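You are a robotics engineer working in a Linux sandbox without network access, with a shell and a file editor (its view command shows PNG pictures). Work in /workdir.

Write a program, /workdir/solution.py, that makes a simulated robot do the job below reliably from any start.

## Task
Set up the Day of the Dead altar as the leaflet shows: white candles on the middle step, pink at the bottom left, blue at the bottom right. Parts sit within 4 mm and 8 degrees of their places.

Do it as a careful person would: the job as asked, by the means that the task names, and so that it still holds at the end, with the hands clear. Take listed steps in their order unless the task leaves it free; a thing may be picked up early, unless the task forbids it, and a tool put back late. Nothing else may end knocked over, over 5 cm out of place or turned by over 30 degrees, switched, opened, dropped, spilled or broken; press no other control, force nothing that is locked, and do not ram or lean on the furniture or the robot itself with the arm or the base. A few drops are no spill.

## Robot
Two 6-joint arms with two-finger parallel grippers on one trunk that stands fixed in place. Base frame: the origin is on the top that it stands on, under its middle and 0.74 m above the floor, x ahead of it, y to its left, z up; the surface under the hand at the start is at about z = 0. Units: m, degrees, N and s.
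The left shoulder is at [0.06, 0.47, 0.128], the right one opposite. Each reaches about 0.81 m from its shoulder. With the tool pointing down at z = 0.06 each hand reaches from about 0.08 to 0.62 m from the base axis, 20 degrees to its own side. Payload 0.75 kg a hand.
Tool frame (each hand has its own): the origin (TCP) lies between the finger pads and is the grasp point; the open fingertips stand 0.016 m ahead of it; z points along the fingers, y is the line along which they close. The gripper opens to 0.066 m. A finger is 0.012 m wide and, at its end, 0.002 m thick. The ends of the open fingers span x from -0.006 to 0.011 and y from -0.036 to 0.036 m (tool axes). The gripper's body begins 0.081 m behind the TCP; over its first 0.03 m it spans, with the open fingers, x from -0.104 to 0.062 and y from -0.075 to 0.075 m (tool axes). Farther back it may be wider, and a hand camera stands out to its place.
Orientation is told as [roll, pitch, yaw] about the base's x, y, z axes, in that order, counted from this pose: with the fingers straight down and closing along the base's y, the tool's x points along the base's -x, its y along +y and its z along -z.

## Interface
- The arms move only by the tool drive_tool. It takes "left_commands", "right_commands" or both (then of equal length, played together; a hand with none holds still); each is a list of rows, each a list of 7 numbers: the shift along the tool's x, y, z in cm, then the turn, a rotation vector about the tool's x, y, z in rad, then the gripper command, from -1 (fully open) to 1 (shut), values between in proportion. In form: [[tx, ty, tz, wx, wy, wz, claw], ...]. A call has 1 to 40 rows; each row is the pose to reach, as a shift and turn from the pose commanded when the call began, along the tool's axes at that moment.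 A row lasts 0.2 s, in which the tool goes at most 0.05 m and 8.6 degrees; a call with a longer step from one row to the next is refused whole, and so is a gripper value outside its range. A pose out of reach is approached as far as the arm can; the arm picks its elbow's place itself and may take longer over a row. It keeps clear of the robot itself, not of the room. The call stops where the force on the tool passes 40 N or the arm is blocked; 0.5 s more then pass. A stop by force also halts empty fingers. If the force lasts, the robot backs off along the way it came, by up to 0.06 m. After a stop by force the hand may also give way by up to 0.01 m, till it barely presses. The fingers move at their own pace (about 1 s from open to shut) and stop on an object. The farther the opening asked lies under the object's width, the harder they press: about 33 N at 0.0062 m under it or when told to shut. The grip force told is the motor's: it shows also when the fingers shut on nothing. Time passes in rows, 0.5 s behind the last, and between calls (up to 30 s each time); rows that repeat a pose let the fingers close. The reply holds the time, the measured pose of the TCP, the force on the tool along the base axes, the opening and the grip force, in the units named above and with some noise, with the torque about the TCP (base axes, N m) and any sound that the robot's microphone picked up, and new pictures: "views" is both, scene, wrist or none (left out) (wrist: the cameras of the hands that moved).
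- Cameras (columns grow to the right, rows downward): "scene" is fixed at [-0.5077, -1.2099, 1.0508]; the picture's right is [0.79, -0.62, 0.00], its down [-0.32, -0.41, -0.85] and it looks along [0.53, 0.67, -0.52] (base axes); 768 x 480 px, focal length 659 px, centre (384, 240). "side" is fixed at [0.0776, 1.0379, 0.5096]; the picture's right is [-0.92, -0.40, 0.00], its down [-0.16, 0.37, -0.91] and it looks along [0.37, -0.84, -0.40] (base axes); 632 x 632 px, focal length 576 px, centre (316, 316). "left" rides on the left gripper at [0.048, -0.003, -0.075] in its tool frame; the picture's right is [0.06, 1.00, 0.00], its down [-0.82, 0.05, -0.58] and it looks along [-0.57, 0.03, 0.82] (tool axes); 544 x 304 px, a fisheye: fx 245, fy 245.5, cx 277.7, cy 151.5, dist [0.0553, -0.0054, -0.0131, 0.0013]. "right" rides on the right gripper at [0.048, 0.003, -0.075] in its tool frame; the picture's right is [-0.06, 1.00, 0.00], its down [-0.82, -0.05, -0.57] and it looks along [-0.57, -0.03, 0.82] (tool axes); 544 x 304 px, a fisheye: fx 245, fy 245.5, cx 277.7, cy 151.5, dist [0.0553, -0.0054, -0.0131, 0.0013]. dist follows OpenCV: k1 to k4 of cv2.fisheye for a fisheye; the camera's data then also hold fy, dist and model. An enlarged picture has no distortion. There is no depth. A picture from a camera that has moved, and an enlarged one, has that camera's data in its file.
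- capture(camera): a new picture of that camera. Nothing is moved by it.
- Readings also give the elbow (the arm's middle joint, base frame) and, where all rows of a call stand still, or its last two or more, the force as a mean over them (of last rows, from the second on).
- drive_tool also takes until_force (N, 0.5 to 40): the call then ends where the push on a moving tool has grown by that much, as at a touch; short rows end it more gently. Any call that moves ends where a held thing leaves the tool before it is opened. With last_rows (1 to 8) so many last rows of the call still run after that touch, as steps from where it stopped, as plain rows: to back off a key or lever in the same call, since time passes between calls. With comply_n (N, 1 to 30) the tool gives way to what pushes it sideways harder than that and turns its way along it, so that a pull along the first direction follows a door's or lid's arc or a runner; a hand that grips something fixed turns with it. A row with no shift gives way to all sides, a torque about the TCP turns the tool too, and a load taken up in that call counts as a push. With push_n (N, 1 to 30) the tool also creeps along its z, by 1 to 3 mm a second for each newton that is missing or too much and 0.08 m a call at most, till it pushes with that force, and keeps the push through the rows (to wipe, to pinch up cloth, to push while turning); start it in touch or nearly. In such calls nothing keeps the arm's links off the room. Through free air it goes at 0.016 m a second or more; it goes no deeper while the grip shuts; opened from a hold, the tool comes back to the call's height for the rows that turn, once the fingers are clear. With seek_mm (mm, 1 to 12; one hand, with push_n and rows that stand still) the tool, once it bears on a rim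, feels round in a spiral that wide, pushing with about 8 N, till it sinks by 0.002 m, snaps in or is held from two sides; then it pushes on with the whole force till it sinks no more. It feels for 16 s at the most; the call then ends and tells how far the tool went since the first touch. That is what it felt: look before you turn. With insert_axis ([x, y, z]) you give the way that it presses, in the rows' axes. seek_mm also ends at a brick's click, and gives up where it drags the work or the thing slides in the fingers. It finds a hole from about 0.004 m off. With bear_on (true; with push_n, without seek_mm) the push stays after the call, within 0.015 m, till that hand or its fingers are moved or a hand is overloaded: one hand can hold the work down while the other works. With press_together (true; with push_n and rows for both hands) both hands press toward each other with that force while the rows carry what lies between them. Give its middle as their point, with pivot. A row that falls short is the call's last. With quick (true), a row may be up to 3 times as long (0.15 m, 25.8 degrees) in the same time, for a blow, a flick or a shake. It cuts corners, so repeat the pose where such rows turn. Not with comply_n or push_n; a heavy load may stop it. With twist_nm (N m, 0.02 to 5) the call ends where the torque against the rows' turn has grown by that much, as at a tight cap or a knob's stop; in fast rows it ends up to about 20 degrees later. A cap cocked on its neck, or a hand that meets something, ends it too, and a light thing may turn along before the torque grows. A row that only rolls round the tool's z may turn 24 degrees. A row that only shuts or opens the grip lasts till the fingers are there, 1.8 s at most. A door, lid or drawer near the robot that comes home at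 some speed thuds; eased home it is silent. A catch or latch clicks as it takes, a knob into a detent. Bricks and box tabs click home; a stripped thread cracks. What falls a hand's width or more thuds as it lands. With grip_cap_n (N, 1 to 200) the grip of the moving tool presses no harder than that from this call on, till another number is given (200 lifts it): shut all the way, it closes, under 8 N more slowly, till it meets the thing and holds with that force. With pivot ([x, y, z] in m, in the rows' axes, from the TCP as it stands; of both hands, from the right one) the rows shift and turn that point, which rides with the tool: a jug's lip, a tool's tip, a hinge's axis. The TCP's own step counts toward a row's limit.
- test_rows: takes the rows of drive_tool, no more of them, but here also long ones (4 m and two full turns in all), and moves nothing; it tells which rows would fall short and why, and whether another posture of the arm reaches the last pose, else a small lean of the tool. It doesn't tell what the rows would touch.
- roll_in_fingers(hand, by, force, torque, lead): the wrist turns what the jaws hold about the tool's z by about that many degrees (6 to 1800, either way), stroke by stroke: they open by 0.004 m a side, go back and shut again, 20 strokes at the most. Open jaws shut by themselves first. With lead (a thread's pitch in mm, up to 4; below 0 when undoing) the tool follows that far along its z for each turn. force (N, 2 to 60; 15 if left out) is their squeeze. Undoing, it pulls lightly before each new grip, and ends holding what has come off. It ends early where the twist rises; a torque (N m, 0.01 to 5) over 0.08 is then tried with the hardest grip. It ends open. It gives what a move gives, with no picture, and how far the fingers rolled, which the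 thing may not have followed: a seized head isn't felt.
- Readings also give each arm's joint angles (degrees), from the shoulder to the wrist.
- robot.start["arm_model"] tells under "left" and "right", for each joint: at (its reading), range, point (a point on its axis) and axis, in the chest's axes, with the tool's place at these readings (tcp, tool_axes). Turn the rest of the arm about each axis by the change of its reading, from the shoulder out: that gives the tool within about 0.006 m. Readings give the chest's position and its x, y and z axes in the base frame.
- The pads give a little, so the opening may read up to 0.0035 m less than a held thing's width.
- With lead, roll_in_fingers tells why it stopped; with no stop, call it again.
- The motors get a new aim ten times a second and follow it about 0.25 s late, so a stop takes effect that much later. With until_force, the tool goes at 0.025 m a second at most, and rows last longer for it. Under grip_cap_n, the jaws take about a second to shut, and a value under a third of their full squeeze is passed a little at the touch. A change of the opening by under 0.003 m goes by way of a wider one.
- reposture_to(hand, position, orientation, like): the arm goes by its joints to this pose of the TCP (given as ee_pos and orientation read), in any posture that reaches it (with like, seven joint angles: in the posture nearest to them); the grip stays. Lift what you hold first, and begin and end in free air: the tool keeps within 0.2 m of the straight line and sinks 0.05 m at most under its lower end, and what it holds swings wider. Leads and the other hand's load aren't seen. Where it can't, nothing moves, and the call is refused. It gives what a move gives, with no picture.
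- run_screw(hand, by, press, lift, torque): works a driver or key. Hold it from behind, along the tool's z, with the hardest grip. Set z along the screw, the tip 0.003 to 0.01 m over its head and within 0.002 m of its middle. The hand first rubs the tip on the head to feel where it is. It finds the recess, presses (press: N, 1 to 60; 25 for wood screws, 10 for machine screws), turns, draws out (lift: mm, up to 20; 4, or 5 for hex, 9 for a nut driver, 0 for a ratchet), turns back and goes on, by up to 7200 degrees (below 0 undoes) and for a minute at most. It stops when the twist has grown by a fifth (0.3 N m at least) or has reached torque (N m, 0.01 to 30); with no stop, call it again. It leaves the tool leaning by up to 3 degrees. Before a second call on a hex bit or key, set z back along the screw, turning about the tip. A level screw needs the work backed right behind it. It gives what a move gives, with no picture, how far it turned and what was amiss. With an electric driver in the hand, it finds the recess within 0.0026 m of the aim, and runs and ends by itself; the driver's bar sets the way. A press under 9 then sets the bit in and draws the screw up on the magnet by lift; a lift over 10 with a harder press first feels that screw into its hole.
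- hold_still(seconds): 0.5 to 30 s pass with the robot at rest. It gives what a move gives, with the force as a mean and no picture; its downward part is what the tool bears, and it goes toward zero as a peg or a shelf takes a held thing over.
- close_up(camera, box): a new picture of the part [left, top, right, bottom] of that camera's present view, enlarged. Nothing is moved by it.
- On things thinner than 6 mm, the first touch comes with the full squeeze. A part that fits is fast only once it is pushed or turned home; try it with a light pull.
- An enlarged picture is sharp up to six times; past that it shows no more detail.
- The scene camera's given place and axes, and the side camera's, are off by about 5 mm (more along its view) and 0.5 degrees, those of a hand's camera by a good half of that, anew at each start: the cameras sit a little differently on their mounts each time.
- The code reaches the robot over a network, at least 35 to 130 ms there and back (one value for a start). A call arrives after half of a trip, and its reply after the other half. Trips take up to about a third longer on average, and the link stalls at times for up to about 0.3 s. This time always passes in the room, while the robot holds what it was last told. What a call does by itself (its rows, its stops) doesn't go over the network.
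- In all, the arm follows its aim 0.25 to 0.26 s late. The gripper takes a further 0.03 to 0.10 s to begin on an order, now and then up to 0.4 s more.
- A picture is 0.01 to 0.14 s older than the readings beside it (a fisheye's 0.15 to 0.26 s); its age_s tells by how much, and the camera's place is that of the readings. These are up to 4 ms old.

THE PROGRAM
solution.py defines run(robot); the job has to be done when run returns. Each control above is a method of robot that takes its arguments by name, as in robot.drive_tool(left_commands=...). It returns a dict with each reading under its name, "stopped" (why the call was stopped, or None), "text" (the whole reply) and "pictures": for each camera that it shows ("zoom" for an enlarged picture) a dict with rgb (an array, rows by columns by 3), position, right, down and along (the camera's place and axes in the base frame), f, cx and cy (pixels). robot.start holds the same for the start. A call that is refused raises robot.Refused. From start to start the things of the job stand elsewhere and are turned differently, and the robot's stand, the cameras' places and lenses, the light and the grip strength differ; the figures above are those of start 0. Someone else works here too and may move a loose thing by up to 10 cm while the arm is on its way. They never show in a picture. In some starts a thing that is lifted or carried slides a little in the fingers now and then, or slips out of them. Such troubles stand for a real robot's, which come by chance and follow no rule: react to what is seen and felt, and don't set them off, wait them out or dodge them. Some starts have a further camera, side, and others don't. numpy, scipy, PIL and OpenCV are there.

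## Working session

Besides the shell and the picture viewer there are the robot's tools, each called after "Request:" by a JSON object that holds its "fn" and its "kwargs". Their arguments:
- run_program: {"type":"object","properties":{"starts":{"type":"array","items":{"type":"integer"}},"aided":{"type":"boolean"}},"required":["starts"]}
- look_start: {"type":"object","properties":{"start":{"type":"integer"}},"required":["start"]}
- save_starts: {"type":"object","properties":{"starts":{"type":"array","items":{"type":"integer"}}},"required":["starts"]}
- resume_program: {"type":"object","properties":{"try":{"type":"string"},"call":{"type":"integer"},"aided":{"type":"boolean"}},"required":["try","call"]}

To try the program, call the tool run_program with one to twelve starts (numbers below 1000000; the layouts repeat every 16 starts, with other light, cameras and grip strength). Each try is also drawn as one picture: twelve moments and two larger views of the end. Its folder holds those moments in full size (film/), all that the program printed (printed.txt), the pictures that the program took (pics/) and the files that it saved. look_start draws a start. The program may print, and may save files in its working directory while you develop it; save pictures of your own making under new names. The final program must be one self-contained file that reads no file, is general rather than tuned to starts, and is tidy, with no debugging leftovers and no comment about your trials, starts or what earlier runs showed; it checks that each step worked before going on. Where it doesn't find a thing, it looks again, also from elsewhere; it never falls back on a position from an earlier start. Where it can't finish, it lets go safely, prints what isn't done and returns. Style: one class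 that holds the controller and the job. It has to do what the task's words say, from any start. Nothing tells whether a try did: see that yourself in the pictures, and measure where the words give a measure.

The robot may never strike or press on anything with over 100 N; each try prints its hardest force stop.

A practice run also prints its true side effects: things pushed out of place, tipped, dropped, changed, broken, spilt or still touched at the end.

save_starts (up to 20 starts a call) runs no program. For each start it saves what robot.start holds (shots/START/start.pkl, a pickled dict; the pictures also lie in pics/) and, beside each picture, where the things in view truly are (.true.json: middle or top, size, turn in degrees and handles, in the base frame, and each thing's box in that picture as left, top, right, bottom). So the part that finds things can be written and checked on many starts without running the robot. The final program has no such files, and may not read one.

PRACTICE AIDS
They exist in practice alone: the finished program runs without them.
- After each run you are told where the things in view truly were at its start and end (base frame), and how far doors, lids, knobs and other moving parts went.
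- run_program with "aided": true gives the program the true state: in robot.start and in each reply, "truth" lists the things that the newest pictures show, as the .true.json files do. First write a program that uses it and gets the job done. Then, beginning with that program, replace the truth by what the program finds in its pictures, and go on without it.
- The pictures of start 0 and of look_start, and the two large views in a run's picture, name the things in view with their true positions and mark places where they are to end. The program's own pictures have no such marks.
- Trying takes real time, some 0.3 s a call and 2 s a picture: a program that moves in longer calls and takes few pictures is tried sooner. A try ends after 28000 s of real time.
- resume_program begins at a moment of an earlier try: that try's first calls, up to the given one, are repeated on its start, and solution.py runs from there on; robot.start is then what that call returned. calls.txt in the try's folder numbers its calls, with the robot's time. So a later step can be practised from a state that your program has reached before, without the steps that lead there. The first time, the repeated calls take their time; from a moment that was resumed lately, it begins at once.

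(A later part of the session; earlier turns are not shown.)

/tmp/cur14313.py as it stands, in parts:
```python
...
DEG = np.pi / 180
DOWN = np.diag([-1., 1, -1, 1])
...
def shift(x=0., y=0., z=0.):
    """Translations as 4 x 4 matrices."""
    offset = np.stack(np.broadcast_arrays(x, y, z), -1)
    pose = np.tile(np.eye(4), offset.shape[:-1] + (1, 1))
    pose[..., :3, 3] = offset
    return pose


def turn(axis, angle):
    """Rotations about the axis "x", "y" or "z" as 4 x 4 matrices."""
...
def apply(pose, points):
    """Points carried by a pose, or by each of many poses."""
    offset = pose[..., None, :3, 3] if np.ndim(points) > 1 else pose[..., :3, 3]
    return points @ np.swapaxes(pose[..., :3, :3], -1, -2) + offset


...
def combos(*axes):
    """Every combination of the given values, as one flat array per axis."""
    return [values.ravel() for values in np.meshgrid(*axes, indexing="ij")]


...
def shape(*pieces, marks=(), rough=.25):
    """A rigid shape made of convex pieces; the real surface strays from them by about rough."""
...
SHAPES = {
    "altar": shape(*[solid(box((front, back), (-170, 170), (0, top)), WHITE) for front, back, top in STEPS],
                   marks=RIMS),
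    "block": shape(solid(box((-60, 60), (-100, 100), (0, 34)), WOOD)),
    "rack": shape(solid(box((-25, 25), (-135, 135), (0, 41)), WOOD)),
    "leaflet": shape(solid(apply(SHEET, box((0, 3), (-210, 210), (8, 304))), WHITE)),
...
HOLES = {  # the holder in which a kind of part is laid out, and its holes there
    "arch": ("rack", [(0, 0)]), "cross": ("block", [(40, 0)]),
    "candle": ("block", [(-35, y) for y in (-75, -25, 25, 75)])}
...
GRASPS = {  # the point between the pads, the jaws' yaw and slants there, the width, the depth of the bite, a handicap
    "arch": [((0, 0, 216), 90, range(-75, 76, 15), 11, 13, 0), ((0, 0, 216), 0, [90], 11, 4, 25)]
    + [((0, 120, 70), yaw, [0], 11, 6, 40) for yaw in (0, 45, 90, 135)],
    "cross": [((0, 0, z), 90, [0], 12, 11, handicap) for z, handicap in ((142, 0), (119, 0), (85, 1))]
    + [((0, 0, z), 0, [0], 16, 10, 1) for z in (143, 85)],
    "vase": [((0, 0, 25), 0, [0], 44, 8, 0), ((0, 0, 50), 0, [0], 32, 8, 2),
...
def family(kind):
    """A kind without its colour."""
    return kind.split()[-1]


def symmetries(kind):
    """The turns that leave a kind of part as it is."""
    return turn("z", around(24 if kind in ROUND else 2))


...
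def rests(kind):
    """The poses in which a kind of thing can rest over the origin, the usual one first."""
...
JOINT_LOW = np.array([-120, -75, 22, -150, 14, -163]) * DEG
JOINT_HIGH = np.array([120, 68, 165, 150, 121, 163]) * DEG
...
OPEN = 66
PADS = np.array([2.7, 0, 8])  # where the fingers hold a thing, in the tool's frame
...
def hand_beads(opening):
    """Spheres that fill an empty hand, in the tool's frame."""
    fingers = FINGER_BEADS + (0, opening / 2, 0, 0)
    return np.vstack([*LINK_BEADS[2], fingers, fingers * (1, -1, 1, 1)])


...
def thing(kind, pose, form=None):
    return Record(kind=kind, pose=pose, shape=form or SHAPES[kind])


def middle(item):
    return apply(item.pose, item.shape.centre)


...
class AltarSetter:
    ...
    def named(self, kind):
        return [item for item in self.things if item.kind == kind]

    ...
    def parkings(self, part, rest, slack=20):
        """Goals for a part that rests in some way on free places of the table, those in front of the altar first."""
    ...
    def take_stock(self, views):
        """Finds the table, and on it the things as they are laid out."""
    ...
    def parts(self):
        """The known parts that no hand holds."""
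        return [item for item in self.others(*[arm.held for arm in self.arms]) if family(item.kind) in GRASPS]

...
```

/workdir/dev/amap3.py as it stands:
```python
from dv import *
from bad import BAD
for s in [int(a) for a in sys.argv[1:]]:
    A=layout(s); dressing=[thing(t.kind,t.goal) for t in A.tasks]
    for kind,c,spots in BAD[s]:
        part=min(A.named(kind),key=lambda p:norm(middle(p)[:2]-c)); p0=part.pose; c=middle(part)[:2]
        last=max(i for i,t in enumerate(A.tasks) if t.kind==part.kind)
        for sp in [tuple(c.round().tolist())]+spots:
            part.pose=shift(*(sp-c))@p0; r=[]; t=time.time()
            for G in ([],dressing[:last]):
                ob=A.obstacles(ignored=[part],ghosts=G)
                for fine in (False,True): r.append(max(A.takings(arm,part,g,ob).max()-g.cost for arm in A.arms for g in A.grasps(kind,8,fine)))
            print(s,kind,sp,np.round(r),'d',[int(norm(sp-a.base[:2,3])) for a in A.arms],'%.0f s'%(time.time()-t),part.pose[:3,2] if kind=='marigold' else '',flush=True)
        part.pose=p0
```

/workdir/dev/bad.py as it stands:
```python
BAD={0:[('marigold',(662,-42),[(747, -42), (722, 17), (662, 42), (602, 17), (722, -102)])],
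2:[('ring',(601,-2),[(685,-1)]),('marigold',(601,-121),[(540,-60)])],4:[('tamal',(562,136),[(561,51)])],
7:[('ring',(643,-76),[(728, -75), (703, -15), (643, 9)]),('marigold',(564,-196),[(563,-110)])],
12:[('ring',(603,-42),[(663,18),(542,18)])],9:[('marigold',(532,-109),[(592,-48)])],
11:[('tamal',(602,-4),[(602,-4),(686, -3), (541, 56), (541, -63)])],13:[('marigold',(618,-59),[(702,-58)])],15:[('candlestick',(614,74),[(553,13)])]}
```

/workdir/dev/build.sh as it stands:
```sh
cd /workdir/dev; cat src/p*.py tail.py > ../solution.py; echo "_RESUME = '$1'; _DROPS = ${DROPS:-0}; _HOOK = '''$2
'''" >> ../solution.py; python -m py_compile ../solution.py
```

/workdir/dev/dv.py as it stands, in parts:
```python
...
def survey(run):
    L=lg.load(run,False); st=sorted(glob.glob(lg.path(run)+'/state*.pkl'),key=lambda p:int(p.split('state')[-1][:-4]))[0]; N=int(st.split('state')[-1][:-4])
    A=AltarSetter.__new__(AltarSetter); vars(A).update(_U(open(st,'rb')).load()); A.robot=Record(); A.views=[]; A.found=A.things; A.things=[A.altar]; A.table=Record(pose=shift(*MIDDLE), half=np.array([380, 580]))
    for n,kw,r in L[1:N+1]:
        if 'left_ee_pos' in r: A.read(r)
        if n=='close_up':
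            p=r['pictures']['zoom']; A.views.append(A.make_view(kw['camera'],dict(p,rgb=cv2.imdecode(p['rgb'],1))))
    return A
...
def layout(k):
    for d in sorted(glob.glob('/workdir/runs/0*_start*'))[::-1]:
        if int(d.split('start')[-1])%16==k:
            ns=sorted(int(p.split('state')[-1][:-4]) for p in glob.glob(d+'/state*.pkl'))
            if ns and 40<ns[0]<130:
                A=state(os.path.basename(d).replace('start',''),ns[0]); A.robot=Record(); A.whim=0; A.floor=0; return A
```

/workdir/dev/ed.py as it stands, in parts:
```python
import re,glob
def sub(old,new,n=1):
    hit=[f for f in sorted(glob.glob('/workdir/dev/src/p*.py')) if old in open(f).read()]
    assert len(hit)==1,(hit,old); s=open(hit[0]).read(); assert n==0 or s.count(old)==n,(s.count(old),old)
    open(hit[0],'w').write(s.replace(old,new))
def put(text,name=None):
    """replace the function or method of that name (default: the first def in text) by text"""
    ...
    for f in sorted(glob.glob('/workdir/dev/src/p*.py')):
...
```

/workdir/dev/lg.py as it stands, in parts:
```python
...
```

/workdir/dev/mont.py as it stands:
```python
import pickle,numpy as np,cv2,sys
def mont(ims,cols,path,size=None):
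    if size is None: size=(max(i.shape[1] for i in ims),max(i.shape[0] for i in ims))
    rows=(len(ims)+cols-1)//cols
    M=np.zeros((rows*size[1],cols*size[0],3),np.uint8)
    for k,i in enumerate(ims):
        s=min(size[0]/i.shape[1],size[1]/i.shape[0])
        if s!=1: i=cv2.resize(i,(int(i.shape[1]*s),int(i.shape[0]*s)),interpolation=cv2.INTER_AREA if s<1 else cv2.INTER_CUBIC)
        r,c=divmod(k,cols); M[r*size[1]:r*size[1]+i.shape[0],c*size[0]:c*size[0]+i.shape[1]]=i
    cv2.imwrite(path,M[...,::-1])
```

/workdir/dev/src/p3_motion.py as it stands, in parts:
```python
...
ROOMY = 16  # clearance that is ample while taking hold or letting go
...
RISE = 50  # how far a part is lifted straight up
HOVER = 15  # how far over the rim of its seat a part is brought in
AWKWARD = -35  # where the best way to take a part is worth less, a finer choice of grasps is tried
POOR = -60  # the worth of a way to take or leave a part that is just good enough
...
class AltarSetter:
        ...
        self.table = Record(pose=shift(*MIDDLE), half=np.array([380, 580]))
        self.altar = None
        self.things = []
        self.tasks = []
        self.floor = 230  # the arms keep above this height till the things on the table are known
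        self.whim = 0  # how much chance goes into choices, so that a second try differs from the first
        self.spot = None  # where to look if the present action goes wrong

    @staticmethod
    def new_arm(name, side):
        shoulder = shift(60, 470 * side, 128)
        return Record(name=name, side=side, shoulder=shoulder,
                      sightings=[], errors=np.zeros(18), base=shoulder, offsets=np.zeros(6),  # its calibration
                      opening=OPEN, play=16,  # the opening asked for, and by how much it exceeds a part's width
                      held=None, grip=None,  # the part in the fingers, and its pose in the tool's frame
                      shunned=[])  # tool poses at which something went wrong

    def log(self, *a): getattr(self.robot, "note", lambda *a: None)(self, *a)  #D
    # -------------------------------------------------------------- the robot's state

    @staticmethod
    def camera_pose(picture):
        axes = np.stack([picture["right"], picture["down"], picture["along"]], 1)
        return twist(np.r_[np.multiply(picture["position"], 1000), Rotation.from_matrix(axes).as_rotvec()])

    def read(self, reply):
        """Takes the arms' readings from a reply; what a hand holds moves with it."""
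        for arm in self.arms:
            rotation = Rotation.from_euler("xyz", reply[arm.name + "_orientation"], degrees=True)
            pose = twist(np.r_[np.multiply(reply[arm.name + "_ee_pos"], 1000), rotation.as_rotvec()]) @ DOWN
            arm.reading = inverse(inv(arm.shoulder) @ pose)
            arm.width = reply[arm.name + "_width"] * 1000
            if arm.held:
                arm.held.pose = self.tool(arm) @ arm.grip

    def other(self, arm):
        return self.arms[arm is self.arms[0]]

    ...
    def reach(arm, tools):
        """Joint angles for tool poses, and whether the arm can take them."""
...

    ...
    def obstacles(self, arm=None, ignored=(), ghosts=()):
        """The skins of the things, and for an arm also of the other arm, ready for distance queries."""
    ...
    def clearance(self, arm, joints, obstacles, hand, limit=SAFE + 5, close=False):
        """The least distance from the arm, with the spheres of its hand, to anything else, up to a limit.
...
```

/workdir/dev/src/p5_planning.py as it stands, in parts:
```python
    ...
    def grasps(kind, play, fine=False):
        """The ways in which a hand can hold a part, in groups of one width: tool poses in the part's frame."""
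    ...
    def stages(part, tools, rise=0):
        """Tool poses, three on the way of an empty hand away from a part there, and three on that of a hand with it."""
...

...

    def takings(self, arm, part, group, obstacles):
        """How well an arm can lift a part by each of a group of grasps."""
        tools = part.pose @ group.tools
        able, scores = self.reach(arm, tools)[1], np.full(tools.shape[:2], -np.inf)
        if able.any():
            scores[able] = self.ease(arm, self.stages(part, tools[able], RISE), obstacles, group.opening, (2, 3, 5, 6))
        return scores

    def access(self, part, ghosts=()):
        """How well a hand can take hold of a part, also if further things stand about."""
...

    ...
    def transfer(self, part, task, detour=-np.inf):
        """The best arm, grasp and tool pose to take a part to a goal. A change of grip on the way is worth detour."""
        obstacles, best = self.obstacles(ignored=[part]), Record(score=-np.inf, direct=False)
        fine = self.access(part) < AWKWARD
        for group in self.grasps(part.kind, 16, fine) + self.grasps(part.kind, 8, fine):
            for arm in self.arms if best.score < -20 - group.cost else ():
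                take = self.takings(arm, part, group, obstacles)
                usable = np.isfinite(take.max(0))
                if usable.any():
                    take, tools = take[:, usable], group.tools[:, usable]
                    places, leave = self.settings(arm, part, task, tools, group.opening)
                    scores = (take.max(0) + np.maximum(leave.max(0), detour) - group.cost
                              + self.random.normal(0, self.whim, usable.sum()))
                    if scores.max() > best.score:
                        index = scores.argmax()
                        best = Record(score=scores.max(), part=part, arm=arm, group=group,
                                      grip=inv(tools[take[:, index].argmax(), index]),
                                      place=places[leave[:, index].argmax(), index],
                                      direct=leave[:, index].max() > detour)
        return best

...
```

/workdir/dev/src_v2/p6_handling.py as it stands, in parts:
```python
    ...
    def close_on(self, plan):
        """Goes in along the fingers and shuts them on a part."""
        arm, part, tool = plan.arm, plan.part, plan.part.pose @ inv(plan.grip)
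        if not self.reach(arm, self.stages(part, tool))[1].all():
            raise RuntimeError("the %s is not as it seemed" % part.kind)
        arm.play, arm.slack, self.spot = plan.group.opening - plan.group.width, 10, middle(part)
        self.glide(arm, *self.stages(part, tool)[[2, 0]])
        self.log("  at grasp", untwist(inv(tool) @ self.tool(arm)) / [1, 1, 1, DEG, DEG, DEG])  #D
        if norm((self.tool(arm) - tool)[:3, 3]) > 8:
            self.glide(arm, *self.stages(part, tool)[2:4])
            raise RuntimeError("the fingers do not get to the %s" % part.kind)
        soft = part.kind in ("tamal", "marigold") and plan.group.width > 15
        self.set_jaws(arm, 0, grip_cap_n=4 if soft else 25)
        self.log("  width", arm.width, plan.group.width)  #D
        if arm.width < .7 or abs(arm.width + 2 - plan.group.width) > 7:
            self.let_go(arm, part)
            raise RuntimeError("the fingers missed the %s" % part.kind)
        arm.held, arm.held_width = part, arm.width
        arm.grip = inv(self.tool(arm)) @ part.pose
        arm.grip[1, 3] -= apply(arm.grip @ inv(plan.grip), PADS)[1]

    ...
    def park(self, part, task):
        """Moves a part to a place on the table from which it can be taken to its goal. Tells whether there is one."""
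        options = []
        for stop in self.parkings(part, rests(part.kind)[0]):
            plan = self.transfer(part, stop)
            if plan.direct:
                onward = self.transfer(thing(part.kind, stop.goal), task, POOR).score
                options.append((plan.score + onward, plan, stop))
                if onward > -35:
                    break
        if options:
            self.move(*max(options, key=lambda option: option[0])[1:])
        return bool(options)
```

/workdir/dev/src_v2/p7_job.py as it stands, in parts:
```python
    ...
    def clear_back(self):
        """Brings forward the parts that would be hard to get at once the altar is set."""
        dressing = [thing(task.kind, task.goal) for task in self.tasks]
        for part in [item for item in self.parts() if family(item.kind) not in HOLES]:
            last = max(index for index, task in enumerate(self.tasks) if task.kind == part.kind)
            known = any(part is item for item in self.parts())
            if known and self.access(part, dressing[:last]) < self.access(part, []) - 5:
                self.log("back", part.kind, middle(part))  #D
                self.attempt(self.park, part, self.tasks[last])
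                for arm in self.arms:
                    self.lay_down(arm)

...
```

```bash
cd /workdir/dev; cat > ex2.py <<'E'
from dv import *
def show(s,kind,c,sp,n=6,ghost=False):
    A=layout(s); part=min(A.named(kind),key=lambda p:norm(middle(p)[:2]-c)); part.pose=shift(*(sp-middle(part)[:2]))@part.pose
    last=max(i for i,t in enumerate(A.tasks) if t.kind==part.kind)
    ob=A.obstacles(ignored=[part],ghosts=[thing(t.kind,t.goal) for t in A.tasks[:last]] if ghost else []); R=[]
    print(s,kind,sp,[(t.kind,middle(t).round().tolist()) for t in A.things if norm(middle(t)-middle(part))<300 and t is not part])
    for i,g in enumerate(A.grasps(kind,8,True)):
        for arm in A.arms:
            T=(part.pose@g.tools).reshape(-1,4,4); j=A.reach(arm,T)[0]; T=T[np.minimum(j-JOINT_LOW,JOINT_HIGH-j).min(1)>-1.9*DEG]
            if not len(T): continue
            J=A.reach(arm,A.stages(part,T,RISE))[0]; sp_=np.minimum(J-JOINT_LOW,JOINT_HIGH-J)/DEG
            C=np.array([A.clearance(arm,j,ob,hand_beads(g.opening),ROOMY,close=True) for j in J])
            for k in range(len(T)): R.append((min(C[:,k].min(),sp_[[0,1,4],k].min()),'g%d %s tilt %.0f'%(i,arm.name,np.arccos(-T[k,2,2])/DEG),'spare',sp_[:,k].min(1).round(1),sp_[0,k].argmin(),'clear',C[:,k].round(1)))
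    for r in sorted(R,key=lambda r:-r[0])[:n]: print('  ',*r[1:])
if __name__=='__main__':
    show(12,'ring',(603,-42),(663,18),10); show(11,'tamal',(602,-4),(602,-4),8); show(13,'marigold',(618,-59),(702,-58),3); show(0,'marigold',(662,-42),(722,-102),3); show(15,'candlestick',(614,74),(553,13),4); show(11,'tamal',(602,-4),(541,56),4)
E
python - < ex2.py | cut -c1-260
```

```text
12 ring (663, 18) [('altar', [366.0, 18.0, 47.0]), ('marigold', [606.0, -197.0, 13.0])]
   g1 right tilt 56 spare [ 2.1  2.  -1.4  2.8  4.2  5.9  8.4] 1 clear [ 3.3  5.4  7.7 16.  16.  16.  16. ]
   g1 right tilt 56 spare [ 0.9  3.1 -0.3  3.8  3.1  4.6  9.4] 1 clear [ 3.8 12.5 16.  16.  16.  16.  16. ]
   g1 right tilt 53 spare [ 2.2  8.1  5.2  9.3  4.1  5.5 12.8] 1 clear [ 0.6  9.   7.6 14.7 16.  16.  16. ]
   g1 right tilt 54 spare [ 1.9  6.7  3.4  7.8  3.9  5.3 12.7] 1 clear [ 0.6 13.9 13.8 16.  16.  16.  16. ]
   g1 right tilt 54 spare [ 0.8  7.5  4.1  8.5  2.7  4.  11.9] 1 clear [ 0.6 16.  16.  16.  16.  16.  16. ]
   g1 left tilt 46 spare [ 1.   8.4 14.  15.9  2.2 -0.9 10.1] 1 clear [ 0.6  7.8  4.6 16.   5.7 11.3 16. ]
   g1 right tilt 53 spare [ 0.5  8.4  5.1  9.4  2.4  3.6 11.6] 1 clear [ 3.9 13.5 12.9 16.  16.  16.  16. ]
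   g1 right tilt 56 spare [ 2.9  1.6 -1.7  2.6  5.   6.7  8. ] 1 clear [ 0.5  7.2  9.6 16.  16.  16.  16. ]
   g1 right tilt 56 spare [ 1.5  3.9  0.8  4.7  3.6  5.2 10. ] 1 clear [ 0.5 14.4 16.  16.  16.  16.  16. ]
   g1 right tilt 59 spare [ 1.5  1.9 -0.6  2.5  3.8  5.6  7.1] 1 clear [ 0.3  9.1 10.8 16.  16.  16.  16. ]
11 tamal (602, -4) [('altar', [368.0, 70.0, 47.0]), ('block', [445.0, -236.0, 17.0]), ('cross', [485.0, -236.0, 83.0]), ('blue candle', [411.0, -210.0, 52.0]), ('white candle', [412.0, -160.0, 53.0]), ('marigold', [603.0, -221.0, 12.0])]
   g13 right tilt 38 spare [8.1 9.2 9.8 1.8 9.3 9.7 5. ] 1 clear [ 5.8  7.2 11.1 16.   7.3 13.9 16. ]
   g7 right tilt 38 spare [ 4.9  5.7  2.1 -2.   5.7  0.6 -2. ] 1 clear [ 7.3 16.  16.  16.  16.  16.  16. ]
   g16 left tilt 38 spare [ 5.6  6.6  6.  -2.   6.6  4.9 -1.9] 1 clear [ 4.5  4.6  7.3 16.   4.4 10.  16. ]
   g7 right tilt 41 spare [ 3.8  4.7  1.8 -2.   4.7  0.4 -2. ] 1 clear [ 5.5 16.  16.  16.  16.  16.  16. ]
   g16 left tilt 38 spare [ 2.8  3.3 -2.  -2.   2.8 -2.  -2. ] 1 clear [ 5.8 16.  16.  16.  16.  16.  16. ]
   g10 left tilt 47 spare [3.2 4.7 5.5 0.3 4.8 5.6 3.2] 1 clear [ 2.8 12.6 16.  16.  14.5 16.  16. ]
   g10 left tilt 60 spare [2.7 4.9 6.8 8.9 5.1 7.1 8.4] 1 clear [ 2.6  5.4 16.  16.   6.  16.  16. ]
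   g10 left tilt 41 spare [ 2.6  3.4  0.  -2.   3.4 -1.6 -2. ] 1 clear [ 4.4 16.  16.  16.  16.  16.  16. ]
13 marigold (702, -58) [('plate', [619.0, 39.0, 10.0]), ('marigold', [514.0, -163.0, 11.0]), ('candlestick', [566.0, 146.0, 22.0])]
   g1 right tilt 56 spare [ 2.2  5.8  3.3  6.8  4.4  6.1 11.4] 1 clear [ 1.9 14.5 16.  16.  16.  16.  16. ]
   g1 right tilt 56 spare [ 2.8  2.8 -0.1  3.8  5.   6.7  8.8] 1 clear [ 1.8 14.3 16.  16.  16.  16.  16. ]
   g1 right tilt 56 spare [ 1.7  6.4  3.9  7.4  3.8  5.4 12.1] 1 clear [ 2.3 14.9 16.  16.  16.  16.  16. ]
0 marigold (722, -102) [('ring', [597.0, 130.0, 8.0])]
   g3 right tilt 57 spare [ 2.8  9.6 13.  15.3  5.   6.8 13. ] 1 clear [ 1.1 16.  16.  16.  15.7 16.  16. ]
   g3 right tilt 60 spare [ 1.   7.9 13.3 16.4  3.4  5.3 11.6] 1 clear [ 1.2  3.1  8.  16.  16.  16.  16. ]
   g3 right tilt 60 spare [ 3.4  9.8 12.6 14.1  5.8  7.9 13.7] 1 clear [ 0.9 10.4 14.5 16.  14.8 16.  16. ]
15 candlestick (553, 13) [('altar', [371.0, 67.0, 47.0]), ('block', [489.0, -238.0, 16.0]), ('cross', [529.0, -234.0, 83.0]), ('blue candle', [453.0, -214.0, 52.0]), ('white candle', [450.0, -164.0, 53.0]), ('white candle', [456.0, -264.0, 52.0]), ('marigold',
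   g1 left tilt 47 spare [ 4.   8.2 11.6 12.6  4.9  1.2  6.8] 1 clear [ 1.7  3.9  8.9 16.   3.3 15.7 16. ]
   g1 left tilt 53 spare [ 4.7  8.4 11.7 13.4  6.2  7.  10.4] 1 clear [ 1.4  5.7  7.5 16.   3.9 14.1 16. ]
   g1 left tilt 50 spare [ 1.2  5.5  8.9  9.8  1.8 -2.   2.3] 1 clear [ 3.1  7.5 10.8 16.   5.5 14.5 16. ]
   g1 left tilt 56 spare [0.9 4.8 7.9 9.6 2.3 2.4 6.5] 1 clear [ 0.9  9.   7.9 16.   7.3 14.9 16. ]
11 tamal (541, 56) [('altar', [368.0, 70.0, 47.0]), ('blue candle', [411.0, -210.0, 52.0]), ('white candle', [412.0, -160.0, 53.0]), ('ring', [446.0, 328.0, 9.0]), ('marigold', [603.0, -221.0, 12.0])]
   g5 left tilt 22 spare [ 1.4  2.8  2.7 -2.   2.9  0.8 -2. ] 5 clear [ 2.6  6.9 14.8 16.   8.1 16.  16. ]
   g2 left tilt 42 spare [ 1.3  2.  -2.  -2.   2.1 -2.  -2. ] 1 clear [-0.7  5.   7.3 16.   4.7  7.4 15.6]
   g5 left tilt 22 spare [ 8.9  9.3  3.8 -2.   8.8  2.  -2. ] 1 clear [-0.8 12.  14.5 16.  13.  16.  16. ]
   g2 left tilt 45 spare [ 3.7  4.9  5.4 -2.   5.   5.1 -0.4] 1 clear [-1.2  4.5  6.2 16.   4.8  7.9 16. ]
```

```bash
cd /workdir/dev; python - <<'E'
from ed import *
put('''
    @staticmethod
    @cache
    def grasps(kind, play, awkward=False):
        """The ways in which a hand can hold a part, in groups of one width: tool poses in the part's frame.

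        For a part that lies awkwardly they come in finer steps.
        """
        groups, skin = [], cKDTree(SHAPES[kind].skin)
        tilts = np.arange(-170, 190, 10 / 3 if awkward else 10)
        swivels = (0, -10, 10) if awkward and family(kind) not in HOLES else [0]
        for point, yaw, slants, width, bite, handicap in GRASPS[family(kind)]:
            swivel, slant, tilt, flip = np.radians(combos(swivels, slants, tilts, (0, 180) if point[1] else [0]))
            tools = (turn("z", swivel) @ shift(*point) @ turn("z", yaw * DEG) @ turn("x", slant) @ turn("y", tilt)
                     @ turn("z", flip) @ DOWN @ shift(-PADS[0], 0, bite - 16))
            opening = min(width + play, OPEN)
            hand = hand_beads(opening)
            tools = tools[(skin.query(apply(tools, hand[:, :3]))[0] - hand[:, 3]).min(1) > 1]
            groups.append(Record(tools=symmetries(kind)[:, None] @ tools, cost=handicap + (16 - play) / 2, width=width,
                                 opening=opening, awkward=awkward))
        return groups
''')
put('''
    def ease(self, arm, stages, obstacles, opening, awkward=False):
        """How well an arm can go through the stages of taking hold or letting go; -inf where it cannot.

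        For a part that lies awkwardly the margins are thinner, and the arm may fall a little short of the outer stages.
        """
        joints, least = self.reach(arm, stages)[0].reshape(len(stages), -1, 6), .5 if awkward else 2
        spares = np.minimum(joints - JOINT_LOW, JOINT_HIGH - joints) / DEG
        spares[[2, 3, 5, 6]] += 4 * awkward
        spare = spares.min((0, 2))
        room = np.where((spare > least) & (np.ptp(joints, axis=0).max(1) < 1), ROOMY, 0.)
        for stage in joints:
            free = room > least
            room[free] = np.minimum(room[free], self.clearance(
                arm, stage[free], obstacles, hand_beads(opening), ROOMY, close=True))
        tilt = np.arccos(-stages[0, ..., 2, 2].clip(-1, 1)).ravel()
        cost = (80 / np.maximum(room, .5) + 40 / np.clip(spare, .5, 30)
                + joints[0, :, 3] ** 2 + joints[0, :, 5] ** 2 / 4 + 2 * tilt ** 2)
        for tool in arm.shunned:
            change = (stages[0] - tool).reshape(-1, 4, 4)
            cost += 8 * np.exp(-3 * (change[:, :3, :3] ** 2).sum((1, 2))) * (norm(change[:, :3, 3], axis=1) < 110)
        return np.where(room > least, -cost, -np.inf).reshape(stages.shape[1:-2])
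''')
put('''
    def takings(self, arm, part, group, obstacles):
        """How well an arm can lift a part by each of a group of grasps."""
        tools = part.pose @ group.tools
        able, scores = self.reach(arm, tools)[1], np.full(tools.shape[:2], -np.inf)
        if able.any():
            scores[able] = self.ease(arm, self.stages(part, tools[able], RISE), obstacles, group.opening, group.awkward)
        return scores
''')
sub('''        fine = self.access(part) < AWKWARD
        for group in self.grasps(part.kind, 16, fine) + self.grasps(part.kind, 8, fine):
''','''        awkward = self.access(part) < AWKWARD
        for group in self.grasps(part.kind, 16, awkward) + self.grasps(part.kind, 8, awkward):
''')
sub('''AWKWARD = -35  # where the best way to take a part is worth less, a finer choice of grasps is tried''','''AWKWARD = -25  # a part lies awkwardly if the best way to take it is worth less''')
sub('''        if not self.reach(arm, self.stages(part, tool))[1].all():''','''        if not self.reach(arm, self.stages(part, tool)[:2 if plan.group.awkward else 4])[1].all():''')
sub('''self.access(part, dressing[:last]) < self.access(part, []) - 5:''','''self.access(part, dressing[:last]) < max(self.access(part) - 5, AWKWARD):''')
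sub('''        options = []
        for stop in self.parkings(part, rests(part.kind)[0]):''','''        options, access = [], self.access(part)
        for stop in self.parkings(part, rests(part.kind)[0]):''')
sub('''                if onward > -35:''','''                if onward > -35 and plan.score > access - 30:''')
E
cat > acc.py <<'E'
from dv import *
for s in [int(a) for a in sys.argv[1:]]:
    A=layout(s); dressing=[thing(t.kind,t.goal) for t in A.tasks]; out=[]; t=time.time()
    for part in A.parts():
        last=max(i for i,t in enumerate(A.tasks) if t.kind==part.kind)
        a0=A.access(part); a1=A.access(part,dressing[:last]) if family(part.kind) not in HOLES else a0
        if a1<max(a0-5,-17): out.append('%s%s %s %.0f/%.0f'%(part.kind,'*'*int(a1<max(a0-5,AWKWARD)),middle(part)[:2].round(),a0,a1))
    print(s,'; '.join(out),'%.0f s'%(time.time()-t),flush=True)
E
(timeout 560 python - 0 1 2 3 4 5 6 7 < acc.py > /tmp/am1.txt 2>&1) & timeout 560 python - 8 9 10 11 12 13 14 15 < acc.py > /tmp/am2.txt 2>&1; wait; cat /tmp/am1.txt /tmp/am2.txt
(timeout 560 python - 0 2 4 7 < amap3.py > /tmp/am1.txt 2>&1) & timeout 560 python - 12 9 11 13 15 < amap3.py > /tmp/am2.txt 2>&1; wait; cat /tmp/am1.txt /tmp/am2.txt | cut -c1-80
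```

```text
0 marigold* [662. -42.] -28/-28 21 s
1  28 s
2 ring* [601.  -2.] -39/-53; tamal [438. 293.] -20/-21 24 s
3 ring* [498. 172.] -12/-18 20 s
4 marigold* [446. -96.] -45/-45; tamal* [562. 136.] -55/-72 22 s
5  23 s
6 marigold* [577.  33.] -20/-28; candlestick* [494. 126.] -15/-43 20 s
7 ring* [643. -76.] -31/-31 19 s
8  22 s
9  23 s
10 ring* [592. -50.] -16/-35; marigold* [ 433. -260.] -20/-27 22 s
11 tamal* [602.  -4.] -inf/-inf 28 s
12 ring* [603. -42.] -22/-38 22 s
13 plate* [619.  39.] -19/-inf; candlestick* [566. 146.] -14/-24 20 s
14  24 s
15 candlestick* [614.  74.] -14/-20 21 s
0 marigold (662.0, -42.0) [-28. -22. -28. -22.] d [792, 740] 1 s [0.99 0.01 0.16
0 marigold (747, -42) [-inf -inf -inf -inf] d [858, 810] 0 s [0.99 0.01 0.16]
0 marigold (722, 17) [-inf -inf -inf -inf] d [803, 823] 0 s [0.99 0.01 0.16]
0 marigold (662, 42) [-29. -22. -inf -inf] d [740, 792] 1 s [0.99 0.01 0.16]
0 marigold (602, 17) [-23. -23. -inf -53.] d [708, 730] 2 s [0.99 0.01 0.16]
0 marigold (722, -102) [ -inf -100.  -inf -100.] d [876, 758] 0 s [0.99 0.01 0.1
2 ring (601.0, -2.0) [-40. -37. -49. -42.] d [716, 713] 4 s 
2 ring (685, -1) [ -inf -106.  -inf  -inf] d [781, 780] 0 s 
2 marigold (601.0, -121.0) [-16. -13. -16. -13.] d [799, 642] 2 s [-0.24 -0.96  
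2 marigold (540, -60) [-inf -79. -inf -79.] d [713, 629] 2 s [-0.24 -0.96  0.17]
4 tamal (562.0, 136.0) [-55. -30. -72. -35.] d [602, 785] 4 s 
4 tamal (561, 51) [-inf -54. -inf -inf] d [652, 721] 3 s 
7 ring (643.0, -76.0) [-31. -17. -31. -20.] d [798, 703] 4 s 
7 ring (728, -75) [-inf -58. -inf -58.] d [861, 775] 0 s 
7 ring (703, -15) [-inf -inf -inf -inf] d [804, 787] 0 s 
7 ring (643, 9) [-41. -39. -inf -81.] d [742, 754] 2 s 
7 marigold (564.0, -196.0) [-13. -12. -13. -12.] d [834, 573] 4 s [0.06 0.98 0.2
7 marigold (563, -110) [-inf -34. -inf -34.] d [767, 618] 3 s [0.06 0.98 0.2 ]
12 ring (603.0, -42.0) [-21. -18. -38. -18.] d [744, 689] 4 s 
12 ring (663, 18) [-inf -65. -inf -inf] d [752, 774] 1 s 
12 ring (542, 18) [-inf -60. -inf -60.] d [659, 684] 6 s 
9 marigold (532.0, -109.0) [-15. -15. -15. -15.] d [746, 593] 5 s [0.   0.98 0.2
9 marigold (592, -48) [-inf -29. -inf -29.] d [742, 678] 2 s [0.   0.98 0.2 ]
11 tamal (602.0, -4.0) [-inf -67. -inf -67.] d [720, 714] 3 s 
11 tamal (602, -4) [-inf -67. -inf -67.] d [720, 714] 2 s 
11 tamal (686, -3) [-inf -inf -inf -inf] d [784, 781] 0 s 
11 tamal (541, 56) [-inf -81. -inf -inf] d [634, 712] 4 s 
11 tamal (541, -63) [-inf -61. -inf -61.] d [718, 630] 3 s 
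13 marigold (618.0, -59.0) [-15. -14. -15. -14.] d [768, 693] 1 s [-0.91  0.37  
13 marigold (702, -58) [-inf -66. -inf -66.] d [831, 762] 0 s [-0.91  0.37  0.18
15 candlestick (614.0, 74.0) [-14. -12. -20. -16.] d [681, 776] 3 s 
15 candlestick (553, 13) [ -inf -102.  -inf  -inf] d [672, 690] 4 s 
```

```bash
cd /workdir/dev; grep -E "marigold|TROUBLE|SEARCH" /workdir/runs/028_start100/notes.txt | grep -v -E "presence|credit" | head -14 | cut -c1-150; python - <<'E'
from dv import *
A=survey('028_100'); A.take_stock(A.views)
print([(t.kind,middle(t).round().tolist()) for t in A.things if t.kind in('marigold','cross')])
E
sh build.sh /workdir/runs/039_start348/state60.pkl 'A.read(A.robot.hold_still(seconds=.5))
for arm in A.arms: A.anchor(arm)
for A.whim in range(3): A.clear_back()
A.tasks=[]'; ls /workdir/runs/039_start348/state60.pkl
```

```text
59 134   seek marigold 2 [0.88 0.87 0.87 0.86 0.68 0.54 0.5  0.5 ]
66 184 TROUBLE RuntimeError('the fingers missed the tamal') 
86 270 TROUBLE RuntimeError('the left arm stopped: the tamal slipped out') 
208 578 move marigold right -19.33 [ 486.02 -399.23   14.1 ] to [ 46.82 200.     4.6 ] tilt 80.00 open 25
211 593   before grasp 0.90 [ 0.29 -0.61  0.5 ] [-0.18 -0.27 -0.17] [0.9] marigold
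224 622   placed 0.88 [ -2.25 -11.13   0.67] [ 0.28 -0.22 -9.3 ] [0.22 0.88] marigold
224 622 move marigold left -19.12 [ 97.75 188.87  14.65] to [453.7  186.79 103.  ] tilt 70.00 open 25
227 632   before grasp 0.88 [-0.03 -1.09 -0.13] [-0.03 -0.14 -0.04] [0.88] marigold
240 659   sunk 1.82 marigold
244 665   placed 0.70 [ 0.64 -1.28 -1.77] [ 0.19  0.18 -0.06] [0.63 0.7  0.62 0.64] marigold
244 665 move marigold right -33.88 [446.21 -96.49  31.65] to [453.06  46.79 103.  ] tilt 50.00 open 17
248 680   before grasp 0.95 [ 0.17 -0.07  0.3 ] [-0.05  0.12  0.32] [0.95] marigold
260 708   sunk 3.95 marigold
264 714   placed 0.82 [ 1.56 -1.06 -0.8 ] [ 0.31  0.87 -0.07] [0.82] marigold
[('cross', [495.0, -208.0, 84.0]), ('marigold', [446.0, -96.0, 31.0]), ('marigold', [486.0, -399.0, 14.0])]
/workdir/runs/039_start348/state60.pkl
```

Request:
{"fn": "resume_program", "kwargs": {"try": "038_start348", "call": 71, "aided": true}}

```text
start 348: the program ran to its end; ended at 281 s after 18 calls; force stops 0; side effects: none; picture: runs/040_start348/film.png
truly, at the start (base frame, m): wooden cross middle [0.465, -0.287, 0.084], turned -92.0 degrees; clay candlestick middle [0.307, 0.251, 0.022], turned 31.0 degrees; altar candle middle [0.392, -0.209, 0.052], turned -92.0 degrees; clay candlestick middle [0.102, 0.18, 0.022], turned -102.0 degrees; altar candle middle [0.389, -0.309, 0.052], turned -92.0 degrees; clay candlestick middle [0.204, 0.054, 0.022], turned 174.0 degrees; altar candle middle [0.387, -0.359, 0.052], turned -92.0 degrees; clay candlestick middle [0.224, 0.326, 0.022], turned -29.0 degrees; altar candle middle [0.391, -0.259, 0.052], turned -92.0 degrees; bud vase middle [0.252, 0.405, 0.029], turned 98.0 degrees; paper marigold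 middle [0.586, -0.321, 0.014], turned -147.0 degrees; bud vase middle [0.435, 0.255, 0.029], turned 165.0 degrees; paper marigold middle [0.611, -0.192, 0.014], turned 107.0 degrees; cane arch middle [0.51, 0.367, 0.117], turned -92.0 degrees; vine ring middle [0.604, -0.037, 0.008], turned 145.0 degrees; gourd bowl middle [0.412, -0.526, 0.021], turned 124.0 degrees
truly, at the end (base frame, m): wooden cross middle [0.465, -0.287, 0.084], turned -92.0 degrees; clay candlestick middle [0.307, 0.251, 0.022], turned 31.0 degrees; altar candle middle [0.392, -0.209, 0.052], turned -92.0 degrees; clay candlestick middle [0.102, 0.18, 0.022], turned -102.0 degrees; altar candle middle [0.389, -0.309, 0.052], turned -92.0 degrees; clay candlestick middle [0.204, 0.054, 0.022], turned 174.0 degrees; altar candle middle [0.387, -0.359, 0.052], turned -92.0 degrees; clay candlestick middle [0.224, 0.326, 0.022], turned -29.0 degrees; altar candle middle [0.391, -0.259, 0.052], turned -92.0 degrees; bud vase middle [0.252, 0.405, 0.029], turned 98.0 degrees; paper marigold middle [0.586, -0.321, 0.014], turned -147.0 degrees; bud vase middle [0.435, 0.255, 0.029], turned 165.0 degrees; paper marigold middle [0.611, -0.192, 0.014], turned 107.0 degrees; cane arch middle [0.51, 0.367, 0.117], turned -92.0 degrees; vine ring middle [0.665, 0.021, 0.008], turned 146.0 degrees; gourd bowl middle [0.412, -0.526, 0.021], turned 124.0 degrees
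Setback: things have been moved
real 122 cpu 86
```

```bash
cd /workdir/dev; cut -c1-170 /workdir/runs/040_start348/notes.txt | grep -v register
```

```text
3 217 back ring [603.03 -41.59   7.99]
3 217 move ring right -30.83 [603.03 -41.59   7.99] to [140.  -40.   -1.1] tilt 40.00 open 28
6 239   presence ('ring', 0.0) ('marigold', nan)
6 239   gone [('ring', array([603.03, -41.59,   7.99]))]
6 239 TROUBLE RuntimeError('things have been moved') 
18 281   recheck 0.87 [-0.21  0.29  0.4 ] [-0.21  1.05 -0.46] [0.87] marigold
18 281    credit 0.87 marigold
18 281   seek ring 1 [0.81 0.8  0.8  0.79 0.79 0.78 0.77 0.77]
18 281 back ring [663.49  15.87   8.11]
18 281 back ring [663.49  15.87   8.11]
18 281 UNDONE []
```

```bash
cd /workdir/dev; python - <<'E' | cut -c1-200
from ex2 import *
show(12,'ring',(603,-42),(663.49,15.87),8)
A=layout(12); part=A.named('ring')[0]; print(part.pose[2,3],rests('ring')[0][2,3],[ (k,rests(k)[0][2,3]) for k in('tamal','vase','plate')]); part.pose=shift(*((663.49,15.87)-middle(part)[:2]))@part.pose
ob=A.obstacles(ignored=[part])
print([(arm.name,A.takings(arm,part,g,ob).max()-g.cost) for arm in A.arms for g in A.grasps('ring',8,True)])
for stop in A.parkings(part,rests('ring')[0]):
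    t=time.time(); p=A.transfer(part,stop); print(stop.goal[:3,3],p.score,time.time()-t)
E
```

```text
12 ring (663.49, 15.87) [('altar', [366.0, 18.0, 47.0]), ('marigold', [606.0, -197.0, 13.0])]
   g1 right tilt 56 spare [ 2.4  1.7 -1.6  2.6  4.6  6.3  8.1] 1 clear [ 3.7  5.6  8.  16.  16.  16.  16. ]
   g1 right tilt 56 spare [ 1.3  2.9 -0.5  3.6  3.5  5.1  9.2] 1 clear [ 3.8 12.6 16.  16.  16.  16.  16. ]
   g1 right tilt 53 spare [ 1.   8.1  4.8  9.1  2.9  4.1 12. ] 1 clear [ 3.9 13.6 13.6 16.  16.  16.  16. ]
   g1 left tilt 48 spare [ 3.3 10.  15.4 17.7  4.9  5.9 12.4] 1 clear [ 1.   5.3  1.9 10.6  4.5 10.3 16. ]
   g1 right tilt 53 spare [ 0.8  8.9  7.7 11.6  2.7  3.9 11.7] 1 clear [ 3.4  9.   7.4 16.  16.  16.  16. ]
   g1 right tilt 51 spare [ 0.8  9.1  8.7 13.2  2.5  3.4 11.6] 1 clear [ 0.8 16.  16.  16.  16.  16.  16. ]
   g1 right tilt 51 spare [ 0.7  8.9 10.9 15.2  2.3  3.2 11.4] 1 clear [ 0.8 12.8 13.1 16.  16.  16.  16. ]
   g1 right tilt 53 spare [ 2.6  7.8  5.   9.   4.6  6.  13.1] 1 clear [ 0.6  9.4  8.1 15.2 16.  16.  16. ]
-0.31286055368426413 -1.1000000000000005 [('tamal', np.float64(-0.2044450422655899)), ('vase', np.float64(0.0)), ('plate', np.float64(0.0))]
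[('left', np.float64(-inf)), ('left', np.float64(-116.75369798117013)), ('right', np.float64(-inf)), ('right', np.float64(-65.75975419167312))]
[140.  -40.   -1.1] -inf 1.4480955600738525
[100.   80.   -1.1] -inf 0.9361457824707031
[ 260.  -300.    -1.1] -inf 0.970529317855835
[180.  240.   -1.1] -inf 0.967827320098877
[  80.  -280.    -1.1] -inf 0.9558701515197754
[  80.  -140.    -1.1] -inf 0.9746930599212646
[ 260.  -420.    -1.1] -inf 0.9626955986022949
[ 80.  300.   -1.1] -inf 0.9754180908203125
```

```bash
cd /workdir/dev; python - <<'E'
from ed import *
sub('''        awkward = self.access(part) < AWKWARD
''','''        awkward = self.access(part) < AWKWARD
        task = Record(goal=shift(z=2.5 * awkward) @ task.goal, depth=task.depth)  # a low grip lets go a little early
''')
E
sh build.sh /workdir/runs/039_start348/state60.pkl 'A.read(A.robot.hold_still(seconds=.5))
for arm in A.arms: A.anchor(arm)
for A.whim in range(3): A.clear_back()
A.tasks=[]'
```

```text
(no output)
```

Request:
{"fn": "resume_program", "kwargs": {"try": "038_start348", "call": 71, "aided": true}}

```text
start 348: the program ran to its end; ended at 361 s after 38 calls; force stops 0; side effects: none; picture: runs/041_start348/film.png
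truly, at the start (base frame, m): wooden cross middle [0.465, -0.287, 0.084], turned -92.0 degrees; clay candlestick middle [0.307, 0.251, 0.022], turned 31.0 degrees; altar candle middle [0.392, -0.209, 0.052], turned -92.0 degrees; clay candlestick middle [0.102, 0.18, 0.022], turned -102.0 degrees; altar candle middle [0.389, -0.309, 0.052], turned -92.0 degrees; clay candlestick middle [0.204, 0.054, 0.022], turned 174.0 degrees; altar candle middle [0.387, -0.359, 0.052], turned -92.0 degrees; clay candlestick middle [0.224, 0.326, 0.022], turned -29.0 degrees; altar candle middle [0.391, -0.259, 0.052], turned -92.0 degrees; bud vase middle [0.252, 0.405, 0.029], turned 98.0 degrees; paper marigold middle [0.586, -0.321, 0.014], turned -147.0 degrees; bud vase middle [0.435, 0.255, 0.029], turned 165.0 degrees; paper marigold middle [0.611, -0.192, 0.014], turned 107.0 degrees; cane arch middle [0.51, 0.367, 0.117], turned -92.0 degrees; vine ring middle [0.604, -0.037, 0.008], turned 145.0 degrees; gourd bowl middle [0.412, -0.526, 0.021], turned 124.0 degrees
truly, at the end (base frame, m): wooden cross middle [0.465, -0.287, 0.084], turned -92.0 degrees; clay candlestick middle [0.307, 0.251, 0.022], turned 31.0 degrees; altar candle middle [0.392, -0.209, 0.052], turned -92.0 degrees; clay candlestick middle [0.102, 0.18, 0.022], turned -102.0 degrees; altar candle middle [0.389, -0.309, 0.052], turned -92.0 degrees; clay candlestick middle [0.204, 0.054, 0.022], turned 174.0 degrees; altar candle middle [0.387, -0.359, 0.052], turned -92.0 degrees; clay candlestick middle [0.224, 0.326, 0.022], turned -29.0 degrees; altar candle middle [0.391, -0.259, 0.052], turned -92.0 degrees; bud vase middle [0.252, 0.405, 0.029], turned 98.0 degrees; paper marigold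 middle [0.586, -0.321, 0.014], turned -147.0 degrees; bud vase middle [0.435, 0.255, 0.029], turned 165.0 degrees; paper marigold middle [0.611, -0.192, 0.014], turned 107.0 degrees; cane arch middle [0.51, 0.367, 0.117], turned -92.0 degrees; vine ring middle [0.102, -0.08, 0.008], turned -71.0 degrees; gourd bowl middle [0.412, -0.526, 0.021], turned 124.0 degrees
Setback: things have been moved
real 162 cpu 75
```

```bash
cd /workdir/dev; cut -c1-170 /workdir/runs/041_start348/notes.txt | grep -v -E "register|land"
```

```text
3 217 back ring [603.03 -41.59   7.99]
3 217 move ring right -30.83 [603.03 -41.59   7.99] to [140.  -40.   -1.1] tilt 40.00 open 28
6 239   presence ('ring', 0.0) ('marigold', nan)
6 239   gone [('ring', array([603.03, -41.59,   7.99]))]
6 239 TROUBLE RuntimeError('things have been moved') 
18 281   recheck 0.86 [-0.17  0.43  0.26] [-0.14  0.82 -0.43] [0.86] marigold
18 281    credit 0.86 marigold
18 281   seek ring 1 [0.81 0.8  0.8  0.79 0.78 0.78 0.78 0.75]
18 281 back ring [663.39  15.68   8.83]
18 281 move ring right -77.57 [663.39  15.68   8.83] to [100.  -80.   -1.1] tilt 53.42 open 20
21 322   presence ('ring', 0.91)
21 322   before grasp 0.75 [-0.01 -0.39  0.02] [-0.01  0.01 -0.02] [0.75 0.77 0.78 0.8 ] ring
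21 322    credit 0.75 ring
22 326   at grasp [ 0.53  0.88 -0.79  0.14  0.03 -0.15]
23 328   width 10.20 12
27 340   measure 0.82 [  6.68   0.44   1.59 -14.52   2.14  16.9 ] [0.28 0.46 0.75 0.82]
34 355   dipped -5.02 [-1.   -0.8  -2.02]
38 361   placed 0.80 [-1.13  0.22  1.94] [-0.14 -0.56  7.66] [0.72 0.78 0.8  0.78] ring
38 361    credit 0.80 ring
38 361 UNDONE []
```

```bash
cd /workdir/dev; sh build.sh; echo "AltarSetter.carry_on = lambda self: None" >> ../solution.py
```

```text
(no output)
```

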